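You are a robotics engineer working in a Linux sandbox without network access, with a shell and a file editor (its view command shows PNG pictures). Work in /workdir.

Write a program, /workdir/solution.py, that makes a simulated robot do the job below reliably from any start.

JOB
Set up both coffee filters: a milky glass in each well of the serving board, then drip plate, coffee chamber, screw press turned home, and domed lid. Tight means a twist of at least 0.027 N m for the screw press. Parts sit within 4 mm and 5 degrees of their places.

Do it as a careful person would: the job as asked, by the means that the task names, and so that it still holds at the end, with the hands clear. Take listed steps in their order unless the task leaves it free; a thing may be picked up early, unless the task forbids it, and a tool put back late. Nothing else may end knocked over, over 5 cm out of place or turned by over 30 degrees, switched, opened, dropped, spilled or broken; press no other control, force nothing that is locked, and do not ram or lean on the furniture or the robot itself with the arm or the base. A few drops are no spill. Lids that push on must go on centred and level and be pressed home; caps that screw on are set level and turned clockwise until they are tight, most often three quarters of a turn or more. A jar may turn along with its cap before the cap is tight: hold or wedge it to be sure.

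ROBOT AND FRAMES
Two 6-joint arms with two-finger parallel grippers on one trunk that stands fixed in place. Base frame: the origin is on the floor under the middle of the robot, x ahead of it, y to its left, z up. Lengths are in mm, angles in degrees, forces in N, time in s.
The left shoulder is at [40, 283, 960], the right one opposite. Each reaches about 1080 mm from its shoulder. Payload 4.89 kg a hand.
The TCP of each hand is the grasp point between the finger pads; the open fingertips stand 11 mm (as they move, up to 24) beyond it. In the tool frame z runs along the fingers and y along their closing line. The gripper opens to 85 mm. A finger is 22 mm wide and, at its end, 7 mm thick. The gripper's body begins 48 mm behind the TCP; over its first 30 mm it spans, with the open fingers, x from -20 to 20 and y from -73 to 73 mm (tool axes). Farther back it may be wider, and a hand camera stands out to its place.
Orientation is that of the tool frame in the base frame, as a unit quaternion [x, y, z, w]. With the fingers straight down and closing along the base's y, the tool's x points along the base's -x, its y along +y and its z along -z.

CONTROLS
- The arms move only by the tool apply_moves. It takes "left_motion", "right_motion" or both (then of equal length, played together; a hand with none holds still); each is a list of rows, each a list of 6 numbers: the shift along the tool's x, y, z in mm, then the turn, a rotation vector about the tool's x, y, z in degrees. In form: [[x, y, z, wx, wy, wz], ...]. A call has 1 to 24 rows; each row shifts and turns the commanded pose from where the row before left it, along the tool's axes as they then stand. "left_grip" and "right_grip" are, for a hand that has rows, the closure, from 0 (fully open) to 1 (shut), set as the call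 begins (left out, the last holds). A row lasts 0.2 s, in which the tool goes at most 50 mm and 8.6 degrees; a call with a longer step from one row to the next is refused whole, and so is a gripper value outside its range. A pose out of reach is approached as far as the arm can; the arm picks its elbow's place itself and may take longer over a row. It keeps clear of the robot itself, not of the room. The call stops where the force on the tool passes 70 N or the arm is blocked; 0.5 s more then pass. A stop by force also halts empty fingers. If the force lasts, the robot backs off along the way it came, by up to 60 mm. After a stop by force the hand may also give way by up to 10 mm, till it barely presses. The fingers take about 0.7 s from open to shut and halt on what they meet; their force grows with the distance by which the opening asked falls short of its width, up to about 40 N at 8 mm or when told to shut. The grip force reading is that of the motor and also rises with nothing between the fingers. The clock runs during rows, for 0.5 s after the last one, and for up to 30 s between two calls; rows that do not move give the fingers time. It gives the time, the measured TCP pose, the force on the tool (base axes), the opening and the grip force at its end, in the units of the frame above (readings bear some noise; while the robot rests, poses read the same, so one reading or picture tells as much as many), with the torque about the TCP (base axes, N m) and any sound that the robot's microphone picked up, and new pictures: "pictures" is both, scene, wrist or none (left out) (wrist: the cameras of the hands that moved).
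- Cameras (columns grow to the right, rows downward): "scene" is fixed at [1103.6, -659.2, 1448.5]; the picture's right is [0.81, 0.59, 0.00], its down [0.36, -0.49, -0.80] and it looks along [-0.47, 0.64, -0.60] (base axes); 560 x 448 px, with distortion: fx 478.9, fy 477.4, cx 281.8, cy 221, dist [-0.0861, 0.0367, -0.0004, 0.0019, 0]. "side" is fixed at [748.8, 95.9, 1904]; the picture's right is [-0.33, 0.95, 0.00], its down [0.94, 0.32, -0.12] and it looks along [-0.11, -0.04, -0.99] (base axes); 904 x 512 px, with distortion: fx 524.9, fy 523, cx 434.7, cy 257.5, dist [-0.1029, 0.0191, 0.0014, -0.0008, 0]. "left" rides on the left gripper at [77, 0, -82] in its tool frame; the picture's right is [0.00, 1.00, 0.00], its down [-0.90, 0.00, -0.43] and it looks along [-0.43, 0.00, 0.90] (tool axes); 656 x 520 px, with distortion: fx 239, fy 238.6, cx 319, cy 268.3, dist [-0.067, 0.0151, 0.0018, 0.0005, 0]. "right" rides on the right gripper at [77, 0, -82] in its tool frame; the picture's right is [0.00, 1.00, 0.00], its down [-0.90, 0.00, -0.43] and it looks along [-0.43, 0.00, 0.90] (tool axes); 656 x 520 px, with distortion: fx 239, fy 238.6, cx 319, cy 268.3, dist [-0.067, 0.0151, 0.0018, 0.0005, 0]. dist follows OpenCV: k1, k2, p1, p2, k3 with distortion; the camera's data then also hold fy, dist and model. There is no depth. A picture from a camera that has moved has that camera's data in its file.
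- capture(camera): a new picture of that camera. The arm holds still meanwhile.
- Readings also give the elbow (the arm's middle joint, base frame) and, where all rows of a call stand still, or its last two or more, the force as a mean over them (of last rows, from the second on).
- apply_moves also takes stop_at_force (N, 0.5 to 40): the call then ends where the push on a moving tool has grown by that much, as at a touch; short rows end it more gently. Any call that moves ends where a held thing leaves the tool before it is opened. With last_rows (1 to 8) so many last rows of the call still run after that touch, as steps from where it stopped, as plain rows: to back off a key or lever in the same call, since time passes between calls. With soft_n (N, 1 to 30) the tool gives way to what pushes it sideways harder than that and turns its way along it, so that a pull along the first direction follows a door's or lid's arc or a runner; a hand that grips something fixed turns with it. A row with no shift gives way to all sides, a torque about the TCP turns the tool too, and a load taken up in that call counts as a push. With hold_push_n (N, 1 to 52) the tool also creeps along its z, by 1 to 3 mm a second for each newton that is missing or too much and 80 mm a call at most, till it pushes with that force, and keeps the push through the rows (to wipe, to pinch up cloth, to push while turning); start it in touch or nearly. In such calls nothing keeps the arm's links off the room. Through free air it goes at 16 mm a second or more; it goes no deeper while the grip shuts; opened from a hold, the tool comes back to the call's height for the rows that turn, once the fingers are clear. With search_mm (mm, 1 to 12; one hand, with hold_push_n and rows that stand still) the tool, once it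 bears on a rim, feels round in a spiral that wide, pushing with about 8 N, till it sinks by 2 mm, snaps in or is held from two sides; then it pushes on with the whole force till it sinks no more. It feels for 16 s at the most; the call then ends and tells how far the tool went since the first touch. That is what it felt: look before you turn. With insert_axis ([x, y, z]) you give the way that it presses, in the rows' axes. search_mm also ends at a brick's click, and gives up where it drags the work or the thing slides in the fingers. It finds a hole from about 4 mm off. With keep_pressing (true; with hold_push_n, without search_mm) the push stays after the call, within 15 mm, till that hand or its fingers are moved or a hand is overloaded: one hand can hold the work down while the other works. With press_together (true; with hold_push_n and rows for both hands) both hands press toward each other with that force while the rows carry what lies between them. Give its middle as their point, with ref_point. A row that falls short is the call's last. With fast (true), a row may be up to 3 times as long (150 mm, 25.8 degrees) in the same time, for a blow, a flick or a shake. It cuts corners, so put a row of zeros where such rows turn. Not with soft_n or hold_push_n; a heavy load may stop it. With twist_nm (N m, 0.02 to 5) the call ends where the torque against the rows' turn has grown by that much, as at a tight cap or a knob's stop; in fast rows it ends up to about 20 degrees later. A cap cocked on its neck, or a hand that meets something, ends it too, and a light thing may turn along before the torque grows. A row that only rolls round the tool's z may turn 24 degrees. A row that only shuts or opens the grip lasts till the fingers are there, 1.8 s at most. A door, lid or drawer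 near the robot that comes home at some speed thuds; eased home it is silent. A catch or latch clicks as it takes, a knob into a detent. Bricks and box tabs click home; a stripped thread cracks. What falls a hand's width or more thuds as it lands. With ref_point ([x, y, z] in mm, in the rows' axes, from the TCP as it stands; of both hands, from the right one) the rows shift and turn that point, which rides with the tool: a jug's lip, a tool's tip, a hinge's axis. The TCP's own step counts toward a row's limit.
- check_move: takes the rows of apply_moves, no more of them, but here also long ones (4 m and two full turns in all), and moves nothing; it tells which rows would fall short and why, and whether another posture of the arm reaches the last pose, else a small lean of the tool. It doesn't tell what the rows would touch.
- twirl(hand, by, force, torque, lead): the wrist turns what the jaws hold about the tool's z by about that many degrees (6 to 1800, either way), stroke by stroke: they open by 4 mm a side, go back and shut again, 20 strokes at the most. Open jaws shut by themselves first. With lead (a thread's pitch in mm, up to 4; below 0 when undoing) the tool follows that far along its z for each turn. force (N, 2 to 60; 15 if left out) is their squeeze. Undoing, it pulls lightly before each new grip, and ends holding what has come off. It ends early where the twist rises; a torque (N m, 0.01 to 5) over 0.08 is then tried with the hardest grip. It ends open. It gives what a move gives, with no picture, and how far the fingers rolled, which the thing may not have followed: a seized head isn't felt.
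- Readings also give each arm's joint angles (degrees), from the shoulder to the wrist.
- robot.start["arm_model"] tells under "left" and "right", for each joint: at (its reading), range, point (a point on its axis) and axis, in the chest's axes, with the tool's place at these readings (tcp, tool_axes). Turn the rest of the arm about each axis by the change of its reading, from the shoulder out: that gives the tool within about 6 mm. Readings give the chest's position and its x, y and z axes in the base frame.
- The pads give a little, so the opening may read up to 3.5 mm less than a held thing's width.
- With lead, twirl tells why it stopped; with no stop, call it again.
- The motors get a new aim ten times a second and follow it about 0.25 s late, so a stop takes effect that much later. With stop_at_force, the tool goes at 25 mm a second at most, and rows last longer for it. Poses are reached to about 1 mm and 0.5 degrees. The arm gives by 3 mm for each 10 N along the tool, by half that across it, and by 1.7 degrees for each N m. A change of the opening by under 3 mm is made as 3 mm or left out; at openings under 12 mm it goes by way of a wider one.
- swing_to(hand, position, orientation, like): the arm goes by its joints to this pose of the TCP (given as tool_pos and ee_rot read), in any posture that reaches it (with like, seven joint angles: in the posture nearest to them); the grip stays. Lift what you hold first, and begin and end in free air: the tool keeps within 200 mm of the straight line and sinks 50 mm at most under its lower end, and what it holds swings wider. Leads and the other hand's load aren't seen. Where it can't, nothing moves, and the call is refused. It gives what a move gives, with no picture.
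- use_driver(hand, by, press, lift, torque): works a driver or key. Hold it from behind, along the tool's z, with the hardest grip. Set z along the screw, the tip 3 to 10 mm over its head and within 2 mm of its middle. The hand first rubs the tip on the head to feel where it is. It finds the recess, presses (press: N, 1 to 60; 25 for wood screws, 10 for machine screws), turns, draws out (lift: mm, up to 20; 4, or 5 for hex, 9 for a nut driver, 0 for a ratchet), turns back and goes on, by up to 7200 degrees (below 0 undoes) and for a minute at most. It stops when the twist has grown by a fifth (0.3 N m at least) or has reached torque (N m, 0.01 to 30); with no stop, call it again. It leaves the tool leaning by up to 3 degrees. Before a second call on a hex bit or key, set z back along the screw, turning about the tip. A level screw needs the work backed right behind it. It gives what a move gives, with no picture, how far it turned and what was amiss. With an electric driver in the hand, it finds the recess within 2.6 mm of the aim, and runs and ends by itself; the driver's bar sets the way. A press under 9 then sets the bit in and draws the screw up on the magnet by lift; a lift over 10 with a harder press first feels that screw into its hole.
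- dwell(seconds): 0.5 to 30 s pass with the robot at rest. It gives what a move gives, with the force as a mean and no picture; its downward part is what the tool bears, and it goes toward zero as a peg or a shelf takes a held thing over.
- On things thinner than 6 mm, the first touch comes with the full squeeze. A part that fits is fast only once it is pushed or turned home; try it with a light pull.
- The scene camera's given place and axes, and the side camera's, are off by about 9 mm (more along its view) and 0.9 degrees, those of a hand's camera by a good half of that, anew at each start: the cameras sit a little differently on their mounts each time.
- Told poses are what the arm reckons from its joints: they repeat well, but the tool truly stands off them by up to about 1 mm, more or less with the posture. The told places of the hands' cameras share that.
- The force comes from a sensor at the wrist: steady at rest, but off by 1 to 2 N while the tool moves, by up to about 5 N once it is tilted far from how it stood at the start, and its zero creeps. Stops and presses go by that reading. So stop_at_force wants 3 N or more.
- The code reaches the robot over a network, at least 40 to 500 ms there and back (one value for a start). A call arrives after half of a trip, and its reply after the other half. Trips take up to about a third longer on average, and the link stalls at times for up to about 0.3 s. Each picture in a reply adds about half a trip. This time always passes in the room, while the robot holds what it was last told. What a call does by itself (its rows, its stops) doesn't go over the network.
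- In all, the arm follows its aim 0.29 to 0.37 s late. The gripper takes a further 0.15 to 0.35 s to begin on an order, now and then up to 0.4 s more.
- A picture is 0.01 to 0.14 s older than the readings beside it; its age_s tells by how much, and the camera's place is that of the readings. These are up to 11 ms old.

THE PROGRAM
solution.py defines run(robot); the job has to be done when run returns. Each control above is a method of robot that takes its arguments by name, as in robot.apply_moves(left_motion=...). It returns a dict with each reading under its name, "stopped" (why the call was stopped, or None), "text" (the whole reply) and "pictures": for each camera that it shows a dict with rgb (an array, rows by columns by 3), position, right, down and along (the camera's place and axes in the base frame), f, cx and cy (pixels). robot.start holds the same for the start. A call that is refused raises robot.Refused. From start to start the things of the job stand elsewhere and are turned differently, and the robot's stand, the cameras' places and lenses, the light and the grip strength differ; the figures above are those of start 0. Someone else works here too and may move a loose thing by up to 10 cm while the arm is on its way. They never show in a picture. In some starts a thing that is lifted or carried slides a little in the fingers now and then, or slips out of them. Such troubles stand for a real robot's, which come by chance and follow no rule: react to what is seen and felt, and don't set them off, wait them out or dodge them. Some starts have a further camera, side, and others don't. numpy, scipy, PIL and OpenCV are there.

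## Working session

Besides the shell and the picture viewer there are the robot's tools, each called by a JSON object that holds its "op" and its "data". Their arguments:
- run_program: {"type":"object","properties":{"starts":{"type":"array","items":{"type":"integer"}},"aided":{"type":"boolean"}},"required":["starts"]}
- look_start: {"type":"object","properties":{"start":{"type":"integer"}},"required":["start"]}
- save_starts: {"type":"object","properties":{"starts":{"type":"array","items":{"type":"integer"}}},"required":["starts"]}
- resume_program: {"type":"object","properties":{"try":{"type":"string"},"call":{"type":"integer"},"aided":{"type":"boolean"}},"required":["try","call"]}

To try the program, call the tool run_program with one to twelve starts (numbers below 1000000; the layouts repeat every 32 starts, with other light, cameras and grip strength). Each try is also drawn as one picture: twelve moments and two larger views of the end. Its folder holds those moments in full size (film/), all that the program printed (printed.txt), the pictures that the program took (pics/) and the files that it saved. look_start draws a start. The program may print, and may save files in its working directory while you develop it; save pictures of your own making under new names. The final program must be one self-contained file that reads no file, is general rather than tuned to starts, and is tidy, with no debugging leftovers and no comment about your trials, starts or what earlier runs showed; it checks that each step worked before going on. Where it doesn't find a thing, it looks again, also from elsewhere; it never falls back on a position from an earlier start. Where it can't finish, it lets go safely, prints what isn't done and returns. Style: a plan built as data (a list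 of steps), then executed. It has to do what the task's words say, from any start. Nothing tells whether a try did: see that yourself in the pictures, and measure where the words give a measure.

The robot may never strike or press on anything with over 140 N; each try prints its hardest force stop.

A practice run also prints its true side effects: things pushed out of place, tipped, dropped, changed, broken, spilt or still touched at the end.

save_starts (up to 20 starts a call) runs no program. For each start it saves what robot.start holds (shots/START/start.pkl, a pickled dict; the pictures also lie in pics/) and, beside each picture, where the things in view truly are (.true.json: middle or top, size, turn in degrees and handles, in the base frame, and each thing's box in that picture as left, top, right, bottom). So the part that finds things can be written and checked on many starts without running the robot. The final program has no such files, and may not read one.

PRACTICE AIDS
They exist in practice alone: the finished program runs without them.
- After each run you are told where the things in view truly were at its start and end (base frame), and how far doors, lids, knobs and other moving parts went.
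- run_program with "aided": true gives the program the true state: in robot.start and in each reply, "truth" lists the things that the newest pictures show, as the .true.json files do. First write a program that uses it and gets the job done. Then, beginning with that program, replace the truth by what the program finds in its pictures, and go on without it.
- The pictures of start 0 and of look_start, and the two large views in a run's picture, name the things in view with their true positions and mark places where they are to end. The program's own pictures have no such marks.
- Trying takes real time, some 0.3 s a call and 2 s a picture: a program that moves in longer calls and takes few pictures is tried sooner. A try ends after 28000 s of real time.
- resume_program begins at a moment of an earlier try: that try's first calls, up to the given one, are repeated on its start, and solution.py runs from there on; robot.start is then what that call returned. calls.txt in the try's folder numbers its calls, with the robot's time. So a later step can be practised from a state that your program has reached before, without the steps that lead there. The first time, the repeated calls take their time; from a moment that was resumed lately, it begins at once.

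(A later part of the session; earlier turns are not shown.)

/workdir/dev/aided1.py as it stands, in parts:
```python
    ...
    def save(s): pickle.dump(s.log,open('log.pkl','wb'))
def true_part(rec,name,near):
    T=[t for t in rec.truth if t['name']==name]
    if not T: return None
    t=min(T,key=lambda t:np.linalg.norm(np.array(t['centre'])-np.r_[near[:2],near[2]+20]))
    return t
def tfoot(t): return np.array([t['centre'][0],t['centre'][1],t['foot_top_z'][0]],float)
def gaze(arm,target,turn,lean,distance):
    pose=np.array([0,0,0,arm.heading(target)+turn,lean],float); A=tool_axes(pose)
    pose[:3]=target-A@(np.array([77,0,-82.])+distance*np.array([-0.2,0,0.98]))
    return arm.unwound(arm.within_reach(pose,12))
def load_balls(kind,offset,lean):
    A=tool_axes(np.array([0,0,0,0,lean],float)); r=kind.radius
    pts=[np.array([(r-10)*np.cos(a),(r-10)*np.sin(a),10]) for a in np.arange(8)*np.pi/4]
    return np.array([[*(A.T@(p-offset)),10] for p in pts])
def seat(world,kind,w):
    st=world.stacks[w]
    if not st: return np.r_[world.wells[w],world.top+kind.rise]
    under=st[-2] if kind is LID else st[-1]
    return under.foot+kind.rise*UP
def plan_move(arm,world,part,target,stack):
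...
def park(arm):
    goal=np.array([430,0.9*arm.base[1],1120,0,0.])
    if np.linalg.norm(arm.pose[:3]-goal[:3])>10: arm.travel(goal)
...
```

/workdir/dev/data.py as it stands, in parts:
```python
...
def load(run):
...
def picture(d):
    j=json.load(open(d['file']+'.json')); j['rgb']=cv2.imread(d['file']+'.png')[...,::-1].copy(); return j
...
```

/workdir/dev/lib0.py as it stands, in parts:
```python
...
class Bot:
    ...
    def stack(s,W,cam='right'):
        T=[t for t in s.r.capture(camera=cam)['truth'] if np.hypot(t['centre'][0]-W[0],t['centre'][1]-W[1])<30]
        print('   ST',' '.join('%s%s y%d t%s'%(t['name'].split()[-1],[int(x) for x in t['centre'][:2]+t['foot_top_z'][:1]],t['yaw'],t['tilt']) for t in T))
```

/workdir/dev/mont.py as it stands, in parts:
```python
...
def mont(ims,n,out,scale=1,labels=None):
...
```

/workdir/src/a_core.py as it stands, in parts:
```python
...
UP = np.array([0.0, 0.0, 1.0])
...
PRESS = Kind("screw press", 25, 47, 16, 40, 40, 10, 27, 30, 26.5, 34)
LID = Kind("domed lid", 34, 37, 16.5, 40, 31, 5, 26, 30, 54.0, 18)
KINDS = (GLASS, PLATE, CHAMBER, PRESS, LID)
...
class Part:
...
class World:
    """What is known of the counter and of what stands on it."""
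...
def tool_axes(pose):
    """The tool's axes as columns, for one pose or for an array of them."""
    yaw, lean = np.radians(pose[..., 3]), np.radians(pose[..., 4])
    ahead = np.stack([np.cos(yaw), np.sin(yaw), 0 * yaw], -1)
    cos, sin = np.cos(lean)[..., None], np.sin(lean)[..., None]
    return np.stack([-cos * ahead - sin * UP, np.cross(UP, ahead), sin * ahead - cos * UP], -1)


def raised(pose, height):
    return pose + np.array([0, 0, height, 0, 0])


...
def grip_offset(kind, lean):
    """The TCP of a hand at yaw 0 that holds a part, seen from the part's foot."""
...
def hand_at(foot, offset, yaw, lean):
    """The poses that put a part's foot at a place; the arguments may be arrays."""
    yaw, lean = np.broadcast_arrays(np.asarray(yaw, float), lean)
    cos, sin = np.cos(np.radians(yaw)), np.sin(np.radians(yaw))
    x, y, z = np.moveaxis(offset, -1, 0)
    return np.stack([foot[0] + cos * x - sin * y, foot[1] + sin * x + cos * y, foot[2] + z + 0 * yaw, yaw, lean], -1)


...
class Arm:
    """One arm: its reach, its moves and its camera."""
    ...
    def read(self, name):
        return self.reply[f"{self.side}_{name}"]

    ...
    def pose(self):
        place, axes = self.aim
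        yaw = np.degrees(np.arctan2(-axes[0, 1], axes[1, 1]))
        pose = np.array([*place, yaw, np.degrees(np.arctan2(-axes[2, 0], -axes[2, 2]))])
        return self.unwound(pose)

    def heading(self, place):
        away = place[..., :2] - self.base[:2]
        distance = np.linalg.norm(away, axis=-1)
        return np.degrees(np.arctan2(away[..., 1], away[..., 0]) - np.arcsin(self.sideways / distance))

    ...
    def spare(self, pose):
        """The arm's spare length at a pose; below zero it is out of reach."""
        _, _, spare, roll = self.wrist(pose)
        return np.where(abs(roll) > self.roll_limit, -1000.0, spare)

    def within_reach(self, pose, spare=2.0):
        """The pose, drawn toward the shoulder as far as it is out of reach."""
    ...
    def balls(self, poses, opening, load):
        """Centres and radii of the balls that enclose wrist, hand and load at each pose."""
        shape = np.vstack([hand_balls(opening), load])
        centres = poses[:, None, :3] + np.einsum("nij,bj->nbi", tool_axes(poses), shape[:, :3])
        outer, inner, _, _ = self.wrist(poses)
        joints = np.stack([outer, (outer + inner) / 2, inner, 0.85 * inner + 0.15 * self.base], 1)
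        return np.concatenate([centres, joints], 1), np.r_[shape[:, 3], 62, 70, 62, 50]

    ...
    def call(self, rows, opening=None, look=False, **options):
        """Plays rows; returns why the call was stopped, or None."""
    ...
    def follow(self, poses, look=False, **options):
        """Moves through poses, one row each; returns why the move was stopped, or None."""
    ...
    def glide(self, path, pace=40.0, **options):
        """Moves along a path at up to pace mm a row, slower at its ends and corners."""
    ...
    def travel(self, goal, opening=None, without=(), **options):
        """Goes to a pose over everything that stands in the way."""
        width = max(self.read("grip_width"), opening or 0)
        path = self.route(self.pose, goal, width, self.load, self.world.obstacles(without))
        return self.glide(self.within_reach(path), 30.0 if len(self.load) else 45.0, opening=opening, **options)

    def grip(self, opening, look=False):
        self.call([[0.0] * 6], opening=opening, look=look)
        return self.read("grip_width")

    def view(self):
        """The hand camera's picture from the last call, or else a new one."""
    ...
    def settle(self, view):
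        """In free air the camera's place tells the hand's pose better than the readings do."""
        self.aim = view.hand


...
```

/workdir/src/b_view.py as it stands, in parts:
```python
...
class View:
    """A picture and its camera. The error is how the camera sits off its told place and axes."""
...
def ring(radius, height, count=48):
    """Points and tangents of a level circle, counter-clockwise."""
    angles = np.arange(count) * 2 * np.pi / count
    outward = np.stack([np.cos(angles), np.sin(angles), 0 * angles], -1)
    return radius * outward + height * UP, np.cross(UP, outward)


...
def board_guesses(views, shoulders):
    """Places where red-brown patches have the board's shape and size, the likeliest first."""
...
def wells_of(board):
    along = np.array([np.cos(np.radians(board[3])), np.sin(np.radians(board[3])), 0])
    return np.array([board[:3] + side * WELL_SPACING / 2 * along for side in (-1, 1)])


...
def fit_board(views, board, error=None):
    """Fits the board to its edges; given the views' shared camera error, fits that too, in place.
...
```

View /workdir/v/a.png

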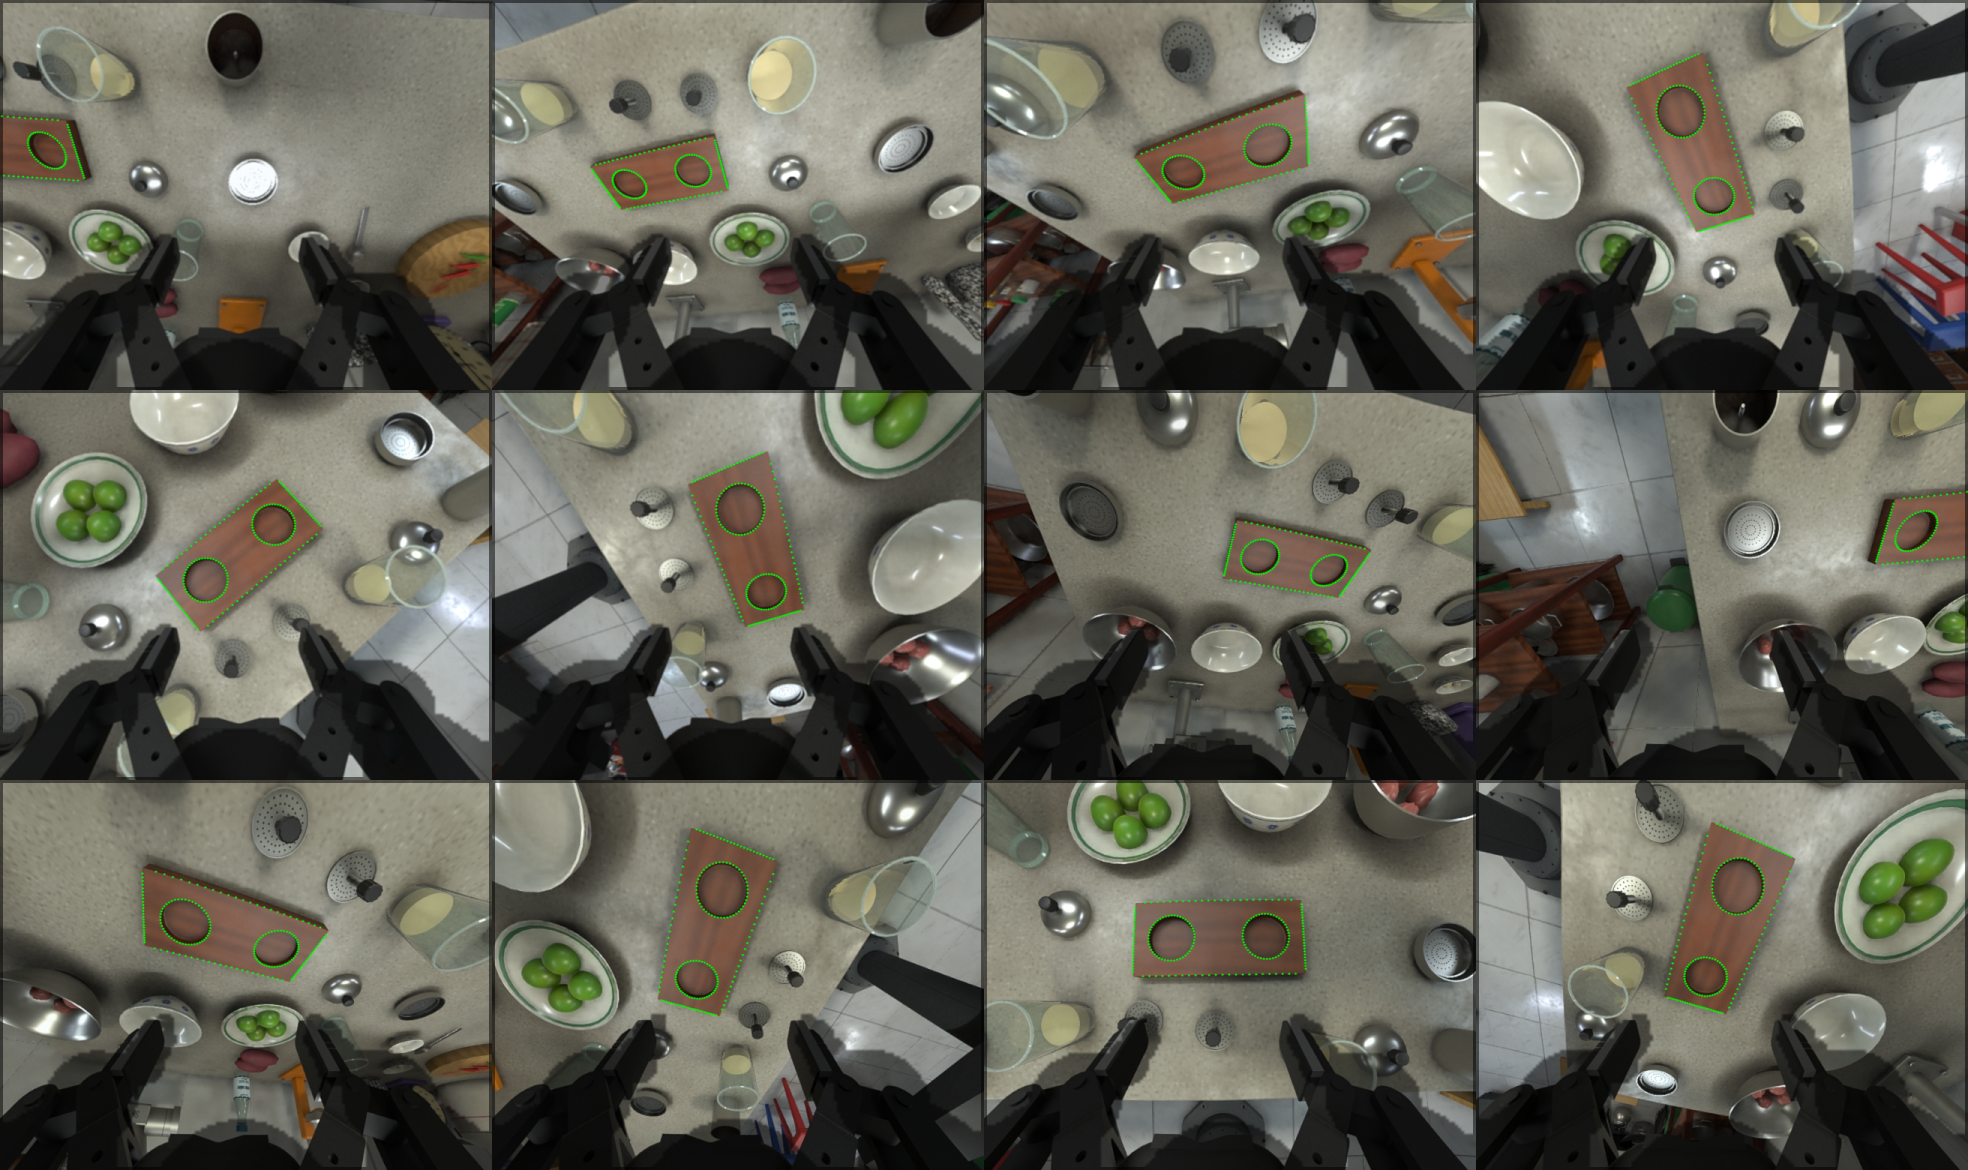

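```bash
cd /workdir && python3 - <<'E'
s=open('dev/aided1.py').read()
rec=s[:s.index('def true_part')]
open('dev/rec.py','w').write(rec)
new='''
def true_part(rec,name,near):
    T=[t for t in rec.truth if t['name']==name]
    if not T: return None
    return min(T,key=lambda t:np.linalg.norm(np.array(t['centre'])-np.r_[near[:2],near[2]+20]))
def tfoot(t): return np.array([t['centre'][0],t['centre'][1],t['foot_top_z'][0]],float)
'''+s[s.index('def gaze'):s.index('def load_balls')]+'''
def load_balls(kind,offset,lean):
    A=tool_axes(np.array([0,0,0,0,lean],float))
    pts=np.vstack([ring(r,z,n)[0] for z in np.arange(10,kind.height,16) for r,n in((kind.radius-10,10),(kind.radius/2-8,4))])
    return np.c_[(pts-offset)@A,np.full(len(pts),10.)]
'''+s[s.index('def seat'):s.index('def job')]+'''
def sight_pose(arm,place,kind,rim):
    a=np.radians(np.arange(0,360,30)); best=None
    poses=np.vstack([raised(place,kind.entry+35)+r*np.c_[np.cos(a),np.sin(a),0*a,0*a,0*a] for r in(45,70,95)])
    centres,radii=arm.balls(poses,kind.width,arm.load)
    eye=poses[:,:3]+tool_axes(poses)@np.array([77,0,-82.])
    rays=rim[None]-eye[:,None]; rays/=np.linalg.norm(rays,axis=-1,keepdims=True)
    c=centres-eye[:,None]; d2=np.sum(c*c,-1)-radii**2
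    hidden=(np.einsum('npi,nbi->npb',rays,c)>np.sqrt(np.maximum(d2,0))[:,None])&(d2>900)[:,None]
    cost=hidden.any(-1).mean(1)*100+30*(1+rays[...,2].mean(1))+0.05*np.linalg.norm(poses[:,:2]-place[:2],axis=1)+1000*(arm.spare(poses)<3)
    return poses[np.argmin(cost)]
def job(rec):
    world=World(top=800.); arms=[Arm(rec,s,world) for s in('left','right')]
    for t in rec.start['truth']:
        for k in KINDS:
            if k.name==t['name']: world.loose.append(Part(k,tfoot(t)))
    SH=np.array([a.base for a in arms])
    fixed=[View(p,np.zeros(6)) for c,p in rec.start['pictures'].items() if c in('scene','side')]
    board=board_guesses(fixed,SH)[0]; print('guess',np.round(board))
    world.wells=wells_of(board)[:,:2]
    def use(arm):
        for o in arms:
            if o is not arm: park(o)
    def look(arm,goal,tag,**k):
        rec.tag=tag; st=arm.travel(goal,look=True,**k); v=arm.view(); arm.settle(v); rec.tag=''; return v
    first=True
    for arm in sorted(arms,key=lambda a:np.linalg.norm(a.base-board[:3])):
        use(arm); V=[]
        V.append(look(arm,gaze(arm,board[:3],0,15,360 if first else 230),'calib'))
        if first: board=board_guesses(V+fixed,SH)[0]; print('second',np.round(board)); first=False
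        c=board[:2]; u=np.array([np.cos(np.radians(board[3])),np.sin(np.radians(board[3]))]); v=np.array([-u[1],u[0]])
        d=v*np.sign(v@[1,-1]); e=np.array([-d[1],d[0]])
        world.clutter=np.array([[*(c+a*d+b*e),r,800+h] for a,b,r,h in((195,-250,85,66),(195,-70,70,55),(170,105,85,35),(145,275,34,95))])
        for turn,lean in((90,0),(160,-30),(-90,0)):
            V.append(look(arm,gaze(arm,board[:3]+17*UP,turn,lean,230),'calib'))
        for s in(-360,-120,120,360):
            tg=np.r_[c+s*u,800]
            if min(arms,key=lambda a:np.linalg.norm(a.base-tg)) is arm:
                far=np.linalg.norm(arm.base-tg)
                V.append(look(arm,gaze(arm,tg,0,np.clip((far-800)/6,0,20),310),'survey'))
        board,q=fit_board(V,board_guesses(V[:4],SH)[0],arm.camera_error); print(arm.side,np.round(board,1),round(q,2),np.round(arm.camera_error,2))
        world.wells=wells_of(board)[:,:2]
    for kind in KINDS:
      for w in (0,1):
        target=seat(world,kind,w); stack=world.stacks[w]
        def best_for(p,w): return min((plan_move(a,world,p,seat(world,kind,w),world.stacks[w]) for a in arms),key=lambda b:b[0]+0.03*np.linalg.norm(b[3][:2]-b[4][:2])+0.02*np.linalg.norm(b[4][:2]-b[1].base[:2]))
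        cands=[p for p in world.loose if p.kind is kind]
        part=min(cands,key=lambda p:np.linalg.norm(p.foot[:2]-world.wells[w])-np.linalg.norm(p.foot[:2]-world.wells[1-w]))
        for attempt in range(6):
            cost,arm,_,pick,place=best_for(part,w)
            use(arm)
            print(kind.name,w,arm.side,'cost %.0f'%cost,np.round(pick),np.round(place))
            def moved(where):
                t=true_part(rec,kind.name,part.foot); m=np.linalg.norm(tfoot(t)-part.foot); part.foot=tfoot(t)
                if m>3: print('   MOVED at',where,m,t['tilt'])
                return m>3
            look(arm,raised(pick,110-kind.floor),'hover '+kind.name,opening=kind.opening)
            if moved('hover'): continue
            off=grip_offset(kind,pick[4]); pick=hand_at(part.foot,off,pick[3],pick[4])
            rec.tag='low '+kind.name
            arm.glide([raised(pick,kind.height-kind.floor+14)],look=True); arm.settle(arm.view())
            if moved('low'): arm.glide([raised(pick,100-kind.floor)]); continue
            rec.tag='down '+kind.name
            st=arm.glide([pick],5,stop_at_force=4,look=True); v=arm.view()
            if moved('grasp') or st:
                print('   stop',st); arm.glide([raised(pick,100-kind.floor)]); continue
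            rec.tag='grip '+kind.name
            wd=arm.grip(0)
            def inhand():
                t=true_part(rec,kind.name,arm.pose[:3]-off); P=arm.pose
                d=np.array(t['centre'])-[0,0,kind.height/2]-(hand_at(np.zeros(3),off,P[3],P[4])[:3]*-1+P[:3])
                a=np.radians(P[3]); return np.round([d[0]*np.cos(a)+d[1]*np.sin(a),-d[0]*np.sin(a)+d[1]*np.cos(a),d[2]],1),t['tilt'],d,t
            world.loose.remove(part); arm.load=load_balls(kind,off,pick[4])
            rec.tag='lift '+kind.name
            st=arm.glide([raised(pick,15)],8,look=True); arm.view(); msg='   grip %s lift %s %s'%(wd,*inhand()[:2])
            if not st:
                rec.tag='sight '+kind.name
                under=stack[-2] if kind is LID else stack[-1] if stack else None
                rim=under.foot+ring(under.kind.radius,under.kind.height,16)[0] if under else np.r_[world.wells[w],800]+ring(28.5,17,16)[0]
                st=arm.travel(sight_pose(arm,place,kind,rim),look=True); arm.view(); msg+=' sight %s %s'%inhand()[:2]
            if not st:
                rec.tag='over '+kind.name
                st=arm.glide([raised(place,kind.entry+35),raised(place,kind.entry+8)],20,look=True)
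            v=arm.view(); ih=inhand(); print(msg,'over',arm.read('grip_width'),*ih[:2],st)
            if st or abs(arm.read('grip_width')-kind.width)>3.5 or np.linalg.norm(ih[0])>25:
                print('   LOST',ih[3]); rec.tag='lost'; arm.call([[0.]*6]*5,look=True); arm.view(); t=true_part(rec,kind.name,part.foot); print('   now',t, arm.pose)
                arm.load=np.zeros((0,4)); part.foot=tfoot(t); world.loose.append(part)
                if t['tilt']>10: return
                arm.grip(kind.opening); arm.glide([raised(arm.pose,60)])
                continue
            arm.settle(v)
            if np.linalg.norm(ih[2])>2.5: place=place-np.r_[ih[2],0,0]; print('   SLID')
            rec.tag='set '+kind.name
            arm.glide([raised(place,kind.entry+4)],12)
            st=arm.glide([raised(place,-6)],2.5,stop_at_force=4); msg='   touch %.1f'%(arm.pose[2]-place[2])
            if kind in(PRESS,LID):
                st=arm.glide([raised(place,-16)],2.5,stop_at_force=14); msg+=' then %.1f'%(arm.pose[2]-place[2])
            arm.load=np.zeros((0,4))
            rec.tag='after '+kind.name
            arm.grip(min(85,kind.width+(10 if kind is PRESS else 20)))
            up=raised(arm.pose,kind.height-kind.floor+15)
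            arm.glide(arm.within_reach(np.linspace(arm.pose,up,4)),20)
            arm.glide([arm.within_reach(raised(up,15))],20,look=True,opening=85); v=arm.view(); arm.settle(v)
            t=true_part(rec,kind.name,target); part.foot=tfoot(t); stack.append(part); print(msg,'placed',np.round(part.foot-target,1),t['tilt'])
            if kind is PRESS: tighten(rec,arm,world,stack)
            break
    for a in arms: park(a)
def tighten(rec,arm,world,stack):
    rec.tag='turn'
    part=stack[-1]; off=grip_offset(PRESS,0); foot=np.r_[stack[-2].foot[:2],stack[-2].foot[2]+PRESS.rise-1.5]
    hd=arm.heading(foot); P=lambda turn,dz=0:hand_at(foot+dz*UP,off,hd+turn,0)
    print('   spare',arm.spare(P(0)))
    arm.grip(26)
    arm.glide([arm.within_reach(P(0,22))]); arm.glide([P(0,14),P(0)],8)
    def roll(a,b,dz,step=23,**k):
        n=int(np.ceil(abs(b-a)/step)); return arm.follow(np.linspace(P(a,dz),P(b,dz),n+1)[1:],**k)
    cur=0; depth=4; tot=0; out=[]
    for s in range(9):
        roll(cur,165,0); arm.grip(0); arm.glide([P(165,-depth)],4); f=arm.read('contact_force')[2]
        if abs(f-12)>2: depth=np.clip(depth*12/max(f,3),2,10); arm.glide([P(165,-depth)],4); f=arm.read('contact_force')[2]
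        st=roll(165,-165,-depth,twist_nm=0.075)
        cur=arm.pose[3]-hd; tot+=165-cur; out.append((round(depth,1),f,round(tot),arm.read('tool_pos')[2]))
        if st and tot>1900: break
        arm.glide([P(cur)],5); arm.grip(25)
    print('  ',' '.join('%s/%s/%s/%s'%o for o in out))
    arm.glide([P(cur)],5); arm.grip(25); roll(cur,0,0)
    rec.tag='after turn'
    arm.glide(arm.within_reach(np.linspace(P(0),P(0,25),4)),10); arm.glide([arm.within_reach(P(0,40))],20,look=True,opening=85); arm.settle(arm.view())
    for p in stack:
        t=true_part(rec,p.kind.name,p.foot); p.foot=tfoot(t); print('   ',p.kind.name[-5:],p.foot,t['tilt'],end='')
    print()
'''
open('dev/aided2.py','w').write(new)
E
cat src/a_core.py src/b_view.py dev/rec.py dev/aided2.py > solution.py && python3 -c "import solution"
```

```text
(no output)
```

{"op": "run_program", "data": {"starts": [1,8,9], "aided": true}}

```text
start 1: the program ran to its end; ended at 527 s after 243 calls; force stops 0; side effects: none; picture: runs/014_start1/film.png
truly, at the start (base frame, mm): milky glass middle [807.0, -146.0, 842.0], turned 22.0 degrees; drip plate middle [947.0, -36.0, 809.0], turned -16.0 degrees; coffee chamber middle [1026.0, -167.0, 830.0], turned 34.0 degrees; domed lid middle [740.0, -26.0, 818.0], turned 170.0 degrees; milky glass middle [448.0, -186.0, 842.0], turned 104.0 degrees; drip plate middle [332.0, -175.0, 809.0], turned 171.0 degrees; coffee chamber middle [347.0, -48.0, 830.0], turned -14.0 degrees; domed lid middle [478.0, -78.0, 818.0], turned 80.0 degrees; screw press middle [896.0, -199.0, 823.0], turned 18.0 degrees; screw press middle [643.0, -42.0, 823.0], turned -42.0 degrees; mixing bowl middle [570.0, -350.0, 827.0], turned -180.0 degrees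; pork piece middle [417.0, -349.0, 825.0], turned 90.0 degrees; pork piece middle [390.0, -378.0, 824.0], turned 0.0 degrees; pork bowl middle [390.0, -350.0, 833.0], turned -180.0 degrees; lime half middle [728.0, -340.0, 821.0], turned -90.0 degrees; lime half middle [760.0, -371.0, 820.0], turned 0.0 degrees
truly, at the end (base frame, mm): milky glass middle [698.0, -154.0, 850.0], turned 21.0 degrees; drip plate middle [697.0, -155.0, 896.0], turned -64.0 degrees; coffee chamber middle [698.0, -154.0, 925.0], turned -9.0 degrees; domed lid middle [699.0, -154.0, 968.0], turned 161.0 degrees; milky glass middle [583.0, -154.0, 850.0], turned 103.0 degrees; drip plate middle [584.0, -154.0, 896.0], turned 141.0 degrees; coffee chamber middle [585.0, -153.0, 925.0], turned -55.0 degrees; domed lid middle [585.0, -153.0, 968.0], turned 69.0 degrees; screw press middle [698.0, -154.0, 940.0], turned -26.0 degrees; screw press middle [585.0, -153.0, 940.0], turned -79.0 degrees; pork piece middle [417.0, -349.0, 825.0], turned 90.0 degrees; pork bowl middle [390.0, -350.0, 833.0], turned -180.0 degrees; pork piece middle [390.0, -378.0, 824.0], turned 0.0 degrees; pork piece middle [390.0, -322.0, 824.0], turned -180.0 degrees; pork piece middle [362.0, -350.0, 824.0], turned -90.0 degrees; mixing bowl middle [570.0, -350.0, 827.0], turned -180.0 degrees
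truly, parts that move: utensil drawer slides from 0 (shut) to 315 (open) mm: 0 at the start, 0 to 0 on the way, 0 at the end
-0.2 -1.  -0.5] 0 sight [-0.7 -0.6  0.5] 0 over 61.2 [ 0.4 -0.4 -0.5] 0 None
   touch 0.9 placed [-0.6 -0.3  0. ] 0
drip plate 0 right cost 27 [947. -36. 821.  15.  20.] [ 698. -155.  908.   11.   20.]
   grip 78.0 lift [ 0.   0.  -0.5] 0 sight [-0.8  1.2 -0.5] 0 over 78.0 [-0.8  1.2  0.5] 0 None
   touch 0.2 placed [-1.  1.  0.] 0
drip plate 1 right cost 0 [ 332. -175.  819.   21.    0.] [ 582. -155.  906.   14.    0.]
   grip 78.3 lift [ 0.4  0.9 -0.5] 1 sight [ 0.2  1.  -0.5] 1 over 78.3 [ 0.   0.  -0.5] 1 None
   touch 0.3 placed [0. 1. 0.] 0
coffee chamber 0 right cost 40 [1023. -168.  854. -158.  -30.] [ 694. -155.  949. -154.  -30.]
   grip 58.5 lift [ 1.1 -2.6  0. ] 0 sight [ 0.4 -3.  -1. ] 0 over 58.5 [ 0.9 -2.7 -1. ] 0 None
   SLID
   touch -0.9 placed [1. 0. 0.] 0
coffee chamber 1 right cost 0 [347. -48. 855.  36.   0.] [ 582. -154.  950.   14.    0.]
   grip 59.1 lift [0. 0. 0.] 0 sight [ 1.9 -0.5  9. ] 21 over 58.5 [2.2 0.5 3. ] 20 None
   SLID
   touch 8.0 placed [ 2.  1. -1.] 6
screw press 0 right cost 3 [ 896. -199.  854.  -39.    0.] [ 698. -154.  976.  -34.    0.]
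   grip 16.5 lift [ 0.5 -2.2 -0.5] 0 sight [ 0.3 -0.4  0. ] 0 over 16.5 [ 0.6 -0.8  0. ] 0 None
   touch 13.4 then 0.4 placed [ 1.  -1.  -0.5] 0
   spare 184.64431052278678
   7.6/14.2/330/973.3 6.4/12.4/660/974.0 6.4/11.6/990/973.5 6.4/12.1/1320/973.8 6.4/11.6/1650/973.7 6.4/11.6/1980/973.5 6.4/12.3/2204/974.0
    glass [ 698. -154.  808.] 0    plate [ 697. -155.  887.] 0    amber [ 698. -154.  895.] 0    press [ 697. -154.  917.] 0
screw press 1 right cost 0 [643. -42. 854.  22.   0.] [ 584. -153.  975.   14.    0.]
   grip 16.5 lift [0.4 0.9 0.5] 0 sight [ 1.  -0.2  0. ] 1 over 16.5 [ 1.  -0.2 -1. ] 1 None
   touch 14.2 then 13.2 placed [0.  0.  0.5] 0
   spare 279.85495642095714
   5.2/11.2/330/972.4 5.2/10.6/660/972.5 5.2/11.0/990/972.6 5.2/10.8/1320/972.6 5.2/11.1/1650/972.6 5.2/11.1/1980/973.1 5.2/10.4/2186/973.4
    glass [ 583. -154.  808.] 0    plate [ 584. -154.  887.] 0    amber [ 585. -153.  895.] 0    press [ 585. -153.  917.] 0
domed lid 0 right cost 0 [740. -26. 850.  20.   0.] [ 698. -154.  999.   11.    0.]
   grip 16.8 lift [ 0.9 -0.3 -0.5] 0 sight [ 1.  -0.2 -0.5] 0 over 16.8 [ 1.  -0.2 -0.5] 0 None
   touch 0.0 then 0.0 placed [1. 0. 0.] 0
domed lid 1 right cost 0 [478. -78. 850.  25.   0.] [ 585. -153.  999.   14.    0.]
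   grip 16.8 lift [-0.9  0.4 -0.5] 0 sight [-1.   0.2 -0.5] 0 over 16.8 [-1.   0.2  0.5] 0 None
   touch 0.2 then 0.3 placed [0. 0. 0.] 0

start 8: the program ran to its end; ended at 547 s after 245 calls; force stops 0; side effects: none; picture: runs/014_start8/film.png
truly, at the start (base frame, mm): milky glass middle [794.0, 102.0, 842.0], turned -11.0 degrees; drip plate middle [827.0, 259.0, 809.0], turned -85.0 degrees; coffee chamber middle [725.0, 315.0, 830.0], turned -163.0 degrees; domed lid middle [699.0, 65.0, 818.0], turned -165.0 degrees; milky glass middle [886.0, -285.0, 842.0], turned -77.0 degrees; drip plate middle [890.0, -397.0, 809.0], turned 122.0 degrees; coffee chamber middle [704.0, -294.0, 830.0], turned 1.0 degrees; domed lid middle [793.0, -278.0, 818.0], turned -99.0 degrees; screw press middle [747.0, -56.0, 823.0], turned -131.0 degrees; screw press middle [732.0, -186.0, 823.0], turned -44.0 degrees
truly, at the end (base frame, mm): milky glass middle [856.0, -51.0, 850.0], turned -23.0 degrees; drip plate middle [856.0, -51.0, 896.0], turned -117.0 degrees; coffee chamber middle [857.0, -51.0, 925.0], turned 160.0 degrees; domed lid middle [857.0, -50.0, 968.0], turned -178.0 degrees; milky glass middle [855.0, -168.0, 850.0], turned -69.0 degrees; drip plate middle [856.0, -167.0, 896.0], turned 129.0 degrees; coffee chamber middle [858.0, -166.0, 925.0], turned -3.0 degrees; domed lid middle [859.0, -165.0, 968.0], turned -94.0 degrees; screw press middle [857.0, -51.0, 940.0], turned -141.0 degrees; screw press middle [858.0, -166.0, 940.0], turned -56.0 degrees
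truly, parts that move: utensil drawer slides from 0 (shut) to 315 (open) mm: 0 at the start, 0 to 0 on the way, 0 at the end; spoon drawer slides from 0 (shut) to 315 (open) mm: 0 at the start, 0 to 0 on the way, 0 at the end
02. 877.  27.  10.] [856. -52. 885.  16.  10.]
   grip 60.8 lift [-0.4  1.3 -0.5] 0 sight [ 0.7  1.2 -1.5] 0 over 60.8 [ 0.5  0.7 -0.5] 0 None
   touch -0.5 placed [0.3 0.8 0. ] 0
drip plate 0 right cost 0 [ 890. -397.  819.   -8.    0.] [ 855. -168.  906.    8.    0.]
   grip 78.4 lift [0.  0.  0.5] 0 sight [ 0.4 -0.1 -0.5] 0 over 78.4 [ 0.   0.  -0.5] 0 None
   touch -0.2 placed [0. 1. 0.] 0
drip plate 1 left cost 17 [827. 259. 820.  -2.  10.] [855. -51. 907. -22.  10.]
   grip 78.4 lift [ 0.   0.  -0.5] 0 sight [ 0.8  0.7 -0.5] 0 over 78.4 [ 0.9  0.4 -0.5] 0 None
   touch 0.3 placed [1. 0. 0.] 0
coffee chamber 0 right cost 0 [ 704. -294.  855.   -1.    0.] [ 855. -167.  950.    8.    0.]
   grip 60.4 lift [0. 0. 0.] 0 sight [-1.  -0.2  0. ] 0 over 60.4 [-0.1 -1.   0. ] 0 None
   touch -0.5 placed [1. 0. 0.] 0
coffee chamber 1 left cost 18 [723. 315. 855.   3.  15.] [855. -50. 950. -22.  15.]
   grip 58.4 lift [0. 0. 0.] 0 sight [0.4 1.7 1. ] 0 over 58.4 [0.5 1.3 2. ] 0 None
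   touch 0.9 placed [1. 0. 0.] 0
screw press 0 right cost 1 [ 732. -186.  854.    8.    0.] [ 856. -167.  976.    8.    0.]
   grip 16.0 lift [ 0.1  1.  -0.5] 0 sight [1.2 1.5 0. ] 0 over 16.0 [1.1 0.8 0. ] 0 None
   touch -0.4 then -0.5 placed [ 0.   1.  -0.5] 0
   spare 48.42547082538624
   6.7/11.8/330/973.6 6.7/10.0/660/973.0 6.7/10.9/990/973.6 6.7/12.6/1320/973.7 6.7/10.3/1650/973.3 6.7/13.0/1980/973.8 6.7/10.5/2168/974.2
    glass [ 855. -168.  808.] 0    plate [ 855. -168.  887.] 0    amber [ 857. -167.  895.] 0    press [ 857. -167.  917.] 0
screw press 1 right cost 10 [745. -57. 854.  18.  10.] [855. -51. 976.  16.  10.]
   grip 16.4 lift [ 0.   0.  -0.5] 0 sight [ 0.4  1.4 -1. ] 0 over 16.4 [0.3 1.  0. ] 0 None
   touch 0.4 then -0.0 placed [ 0.   0.  -0.5] 0
   spare 7.2232621534240025
   6.0/10.7/330/973.6 6.0/10.3/660/973.2 6.0/10.8/990/972.9 6.0/10.6/1320/973.5 6.0/10.2/1650/973.3 6.0/10.0/1980/973.2 7.5/13.4/2170/973.5
    glass [856. -51. 808.] 0    plate [856. -51. 887.] 0    amber [857. -51. 895.] 0    press [857. -51. 917.] 0
domed lid 0 right cost 4 [ 793. -278.  850.    1.    0.] [ 857. -167.  999.    8.    0.]
   grip 16.8 lift [0.  0.  0.5] 0 sight [0.  0.  0.5] 0 over 16.8 [-0.1 -1.   0.5] 0 None
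   touch -0.2 then -1.2 placed [0. 1. 0.] 0
domed lid 1 right cost 10 [697.  64. 852.  28.  10.] [ 855.  -52. 1001.   16.   10.]
   grip 16.4 lift [-0.4  1.3  0.5] 0 sight [-1.1 -0.1  0.5] 1 over 16.4 [ 0.   0.  -0.5] 0 None
   touch 0.7 then -0.6 placed [0. 1. 0.] 0

start 9: the program crashed; ended at 323 s after 134 calls; force stops 0; side effects: filter press is still touched; picture: runs/014_start9/film.png
truly, at the start (base frame, mm): milky glass middle [837.0, 209.0, 842.0], turned -175.0 degrees; drip plate middle [780.0, 431.0, 809.0], turned -151.0 degrees; coffee chamber middle [728.0, 297.0, 830.0], turned 131.0 degrees; domed lid middle [697.0, 183.0, 818.0], turned 158.0 degrees; milky glass middle [808.0, -152.0, 842.0], turned -96.0 degrees; drip plate middle [786.0, -267.0, 809.0], turned -101.0 degrees; coffee chamber middle [621.0, -269.0, 830.0], turned 99.0 degrees; domed lid middle [705.0, -158.0, 818.0], turned 98.0 degrees; screw press middle [681.0, 83.0, 823.0], turned -153.0 degrees; screw press middle [674.0, -59.0, 823.0], turned -169.0 degrees; serving board middle [805.0, 40.0, 809.0], turned -90.0 degrees
truly, at the end (base frame, mm): milky glass middle [804.0, 98.0, 850.0], turned 176.0 degrees; drip plate middle [804.0, 98.0, 896.0], turned -176.0 degrees; coffee chamber middle [805.0, 97.0, 925.0], turned 117.0 degrees; domed lid middle [697.0, 183.0, 818.0], turned 158.0 degrees; milky glass middle [803.0, -18.0, 850.0], turned -86.0 degrees; drip plate middle [803.0, -18.0, 896.0], turned -86.0 degrees; coffee chamber middle [803.0, -19.0, 925.0], turned 111.0 degrees; domed lid middle [705.0, -158.0, 818.0], turned 98.0 degrees; screw press middle [681.0, 83.0, 823.0], turned -153.0 degrees; screw press middle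 [803.0, -19.0, 943.0], turned -85.0 degrees; serving board middle [805.0, 40.0, 809.0], turned -90.0 degrees; mixing bowl middle [1000.0, -30.0, 827.0], turned -90.0 degrees; lime half middle [959.0, 160.0, 820.0], turned -90.0 degrees; lime half middle [990.0, 127.0, 821.0], turned 0.0 degrees; pork piece middle [972.0, -210.0, 824.0], turned -90.0 degrees; pork piece middle [999.0, -184.0, 825.0], turned 180.0 degrees
truly, parts that move: utensil drawer slides from 0 (shut) to 315 (open) mm: 0 at the start, 0 to 0 on the way, 0 at the end
t 0 [ 786. -267.  819.    1.    0.] [803. -19. 906.  19.   0.]
   grip 77.5 lift [ 1.  -0.  -0.5] 0 sight [-0.3  1.1 -1.5] 0 over 77.5 [ 0.3  0.9 -1.5] 0 None
   touch 0.9 placed [0. 0. 0.] 0
drip plate 1 left cost 0 [780. 431. 819.  12.   0.] [804.  98. 906. -14.   0.]
   grip 78.7 lift [-0.2 -1.  -0.5] 0 sight [-1.9 -0.5 -0.5] 0 over 78.7 [-1.7 -1.5 -0.5] 0 None
   touch 0.9 placed [0. 0. 0.] 0
coffee chamber 0 right cost 0 [ 621. -269.  855.    2.    0.] [803. -19. 950.  19.   0.]
   grip 60.1 lift [-1.  0.  0.] 0 sight [-1.1 -0.   1. ] 0 over 60.1 [-0.9  0.3  0. ] 0 None
   touch 0.5 placed [-1.  0.  0.] 0
coffee chamber 1 left cost 0 [728. 297. 855.   1.   0.] [804.  98. 950. -14.   0.]
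   grip 59.2 lift [0. 0. 0.] 0 sight [ 1.6 -0.6 -2. ] 0 over 59.2 [ 1.2 -0.7 -1. ] 0 None
   touch 0.5 placed [ 1. -1.  0.] 0
screw press 0 right cost 5 [673. -59. 854.  20.   5.] [801. -19. 976.  19.   5.]
   grip 16.1 lift [0.  0.  0.5] 0 sight [-0.1 -0.5  1. ] 0 over 16.1 [0. 0. 0.] 0 None
   touch -0.4 then -0.8 placed [ 2.  -2.  -0.5] 0
   spare 40.67900723860396
Traceback (most recent call last):
  File "solution.py", line 574, in run
    try: job(rec)
         ~~~^^^^^
  File "solution.py", line 680, in job
    if kind is PRESS: tighten(rec,arm,world,stack)
                      ~~~~~~~^^^^^^^^^^^^^^^^^^^^^
  File "solution.py", line 696, in tighten
    st=roll(165,-165,-depth,twist_nm=0.075)
  File "solution.py", line 691, in roll
    n=int(np.ceil(abs(b-a)/step)); return arm.follow(np.linspace(P(a,dz),P(b,dz),n+1)[1:],**k)
                                          ~~~~~~~~~~^^^^^^^^^^^^^^^^^^^^^^^^^^^^^^^^^^^^^^^^^^
  File "solution.py", line 263, in follow
    stopped = self.call(rows, look=look and not frames, **options)
  File "solution.py", line 250, in call
    self.reply = self.robot.apply_moves(**{f"{self.side}_motion": rows}, **options)
                 ~~~~~~~~~~~~~~~~~~~~~~^^^^^^^^^^^^^^^^^^^^^^^^^^^^^^^^^^^^^^^^^^^^
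  File "solution.py", line 526, in f
    r=getattr(s.r,name)(**k); s.n+=1
Refused: row 1 steps farther than a row can; nothing moved
```

```bash
cd /workdir && for s in 1 8 9; do echo "== $s"; head -12 runs/014_start$s/printed.txt | cut -c1-200; grep -n '!!\|MOVED\|LOST' runs/014_start$s/printed.txt | cut -c1-200; done; python3 - <<'E'
import sys; sys.path.insert(0,'dev')
from data import *; from mont import mont
L,P=load('runs/014_start9'); e=L[-1]; print([ (x['n'],x['name'],x['reply']['right_tool_pos'],x['reply']['right_contact_force'],x['reply']['stopped']) for x in L[-9:]])
L,P=load('runs/014_start1')
S=[p for p in P if 'chamber' in p['tag']]
mont([picture(p)['rgb'][20:460,108:548] for p in S if p['tag'][:3] not in('low',)],6,'v/a.png',0.75,[(p['n'],p['tag']) for p in S if p['tag'][:3] not in('low',)])
E
```

```text
== 1
guess [ 622. -155.  764.  180.]
second [ 644. -154.  791.    1.]
right [ 6.417e+02 -1.562e+02  8.001e+02 -1.000e-01] 0.92 [-0.54  0.84 -4.74 -0.29  0.06  0.27]
left [ 640.6 -155.1  800.3  179.6] 0.94 [ 5.24  4.15  4.93 -0.38  0.01  0.07]
milky glass 0 right cost 0 [ 807. -146.  877.   10.    0.] [ 699. -155.  885.   11.    0.]
   grip 60.0 lift [ 1.2  0.8 -0.5] 0 sight [ 0.5 -0.1 -1.5] 0 over 60.0 [ 0.5  0.4 -0.5] 0 None
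   touch 1.0 placed [-0.6  0.5  0. ] 0
milky glass 1 right cost 0 [ 448. -186.  877.   14.    0.] [ 583. -155.  885.   14.    0.]
   grip 61.2 lift [-0.2 -1.  -0.5] 0 sight [-0.7 -0.6  0.5] 0 over 61.2 [ 0.4 -0.4 -0.5] 0 None
   touch 0.9 placed [-0.6 -0.3  0. ] 0
drip plate 0 right cost 27 [947. -36. 821.  15.  20.] [ 698. -155.  908.   11.   20.]
   grip 78.0 lift [ 0.   0.  -0.5] 0 sight [-0.8  1.2 -0.5] 0 over 78.0 [-0.8  1.2  0.5] 0 None
== 8
guess [ 865. -111.  804.   90.]
second [ 862. -114.  792.   90.]
right [ 855.8 -111.   800.7   90. ] 0.94 [ 3.38 -0.22 -3.52 -0.29 -0.1   0.56]
left [ 854.7 -109.8  800.6   90. ] 0.98 [-4.31 -3.68 -5.35 -0.33  0.25 -0.26]
milky glass 0 right cost 0 [ 886. -285.  877.    0.    0.] [ 855. -168.  885.    8.    0.]
   grip 59.6 lift [0.  1.  0.5] 0 sight [ 0.6  1.3 -0.5] 0 over 59.6 [-0.5  0.9 -0.5] 0 None
   touch -0.2 placed [ 0.4 -0.2  0. ] 0
milky glass 1 right cost 10 [795. 102. 877.  27.  10.] [856. -52. 885.  16.  10.]
   grip 60.8 lift [-0.4  1.3 -0.5] 0 sight [ 0.7  1.2 -1.5] 0 over 60.8 [ 0.5  0.7 -0.5] 0 None
   touch -0.5 placed [0.3 0.8 0. ] 0
drip plate 0 right cost 0 [ 890. -397.  819.   -8.    0.] [ 855. -168.  906.    8.    0.]
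   grip 78.4 lift [0.  0.  0.5] 0 sight [ 0.4 -0.1 -0.5] 0 over 78.4 [ 0.   0.  -0.5] 0 None
== 9
guess [802.  37. 819.  89.]
second [800.  38. 809.  90.]
left [804.2  40.5 800.4  90. ] 0.93 [ 5.71 -2.78 10.28 -0.22 -0.28 -0.1 ]
right [804.1  39.8 800.   89.9] 0.95 [-0.75 -2.62 -8.34  0.03  0.41  0.04]
milky glass 0 right cost 0 [ 808. -152.  877.   10.    0.] [804. -18. 885.  19.   0.]
   grip 59.2 lift [ 0.   0.  -0.5] 0 sight [-1.   0.   0.5] 0 over 59.2 [0.1 0.2 0.5] 0 None
   touch 0.8 placed [-1.  -0.8  0. ] 0
milky glass 1 left cost 0 [837. 209. 877.  -6.   0.] [804.  98. 885. -14.   0.]
   grip 60.5 lift [ 0.   0.  -0.5] 0 sight [-0.1 -0.3 -0.5] 0 over 60.5 [-0.3  0.1 -0.5] 0 None
   touch 0.7 placed [-0.2  0.2  0. ] 0
drip plate 0 right cost 0 [ 786. -267.  819.    1.    0.] [803. -19. 906.  19.   0.]
   grip 77.5 lift [ 1.  -0.  -0.5] 0 sight [-0.3  1.1 -1.5] 0 over 77.5 [ 0.3  0.9 -1.5] 0 None
[(125, 'apply_moves', [802.3, -19.8, 974.6], [-0.4, 0.2, -0.4], None), (126, 'apply_moves', [802.1, -19.7, 974.5], [-0.7, 0.1, 11.4], None), (127, 'apply_moves', [802.0, -19.7, 973.9], [-1.0, -0.5, 10.4], None), (128, 'apply_moves', [801.7, -19.8, 974.3], [0.3, 0.2, -0.2], None), (129, 'apply_moves', [801.7, -19.7, 974.3], [0.1, 0.4, -0.3], None), (130, 'apply_moves', [802.5, -19.4, 974.4], [-0.3, 0.5, -0.8], None), (131, 'apply_moves', [802.5, -19.4, 974.4], [-0.5, 0.3, -0.9], None), (132, 'apply_moves', [802.4, -19.4, 974.3], [-0.8, 0.0, 9.6], None), (133, 'apply_moves', [802.5, -19.3, 974.3], [-0.9, -0.2, 12.8], None)]
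```

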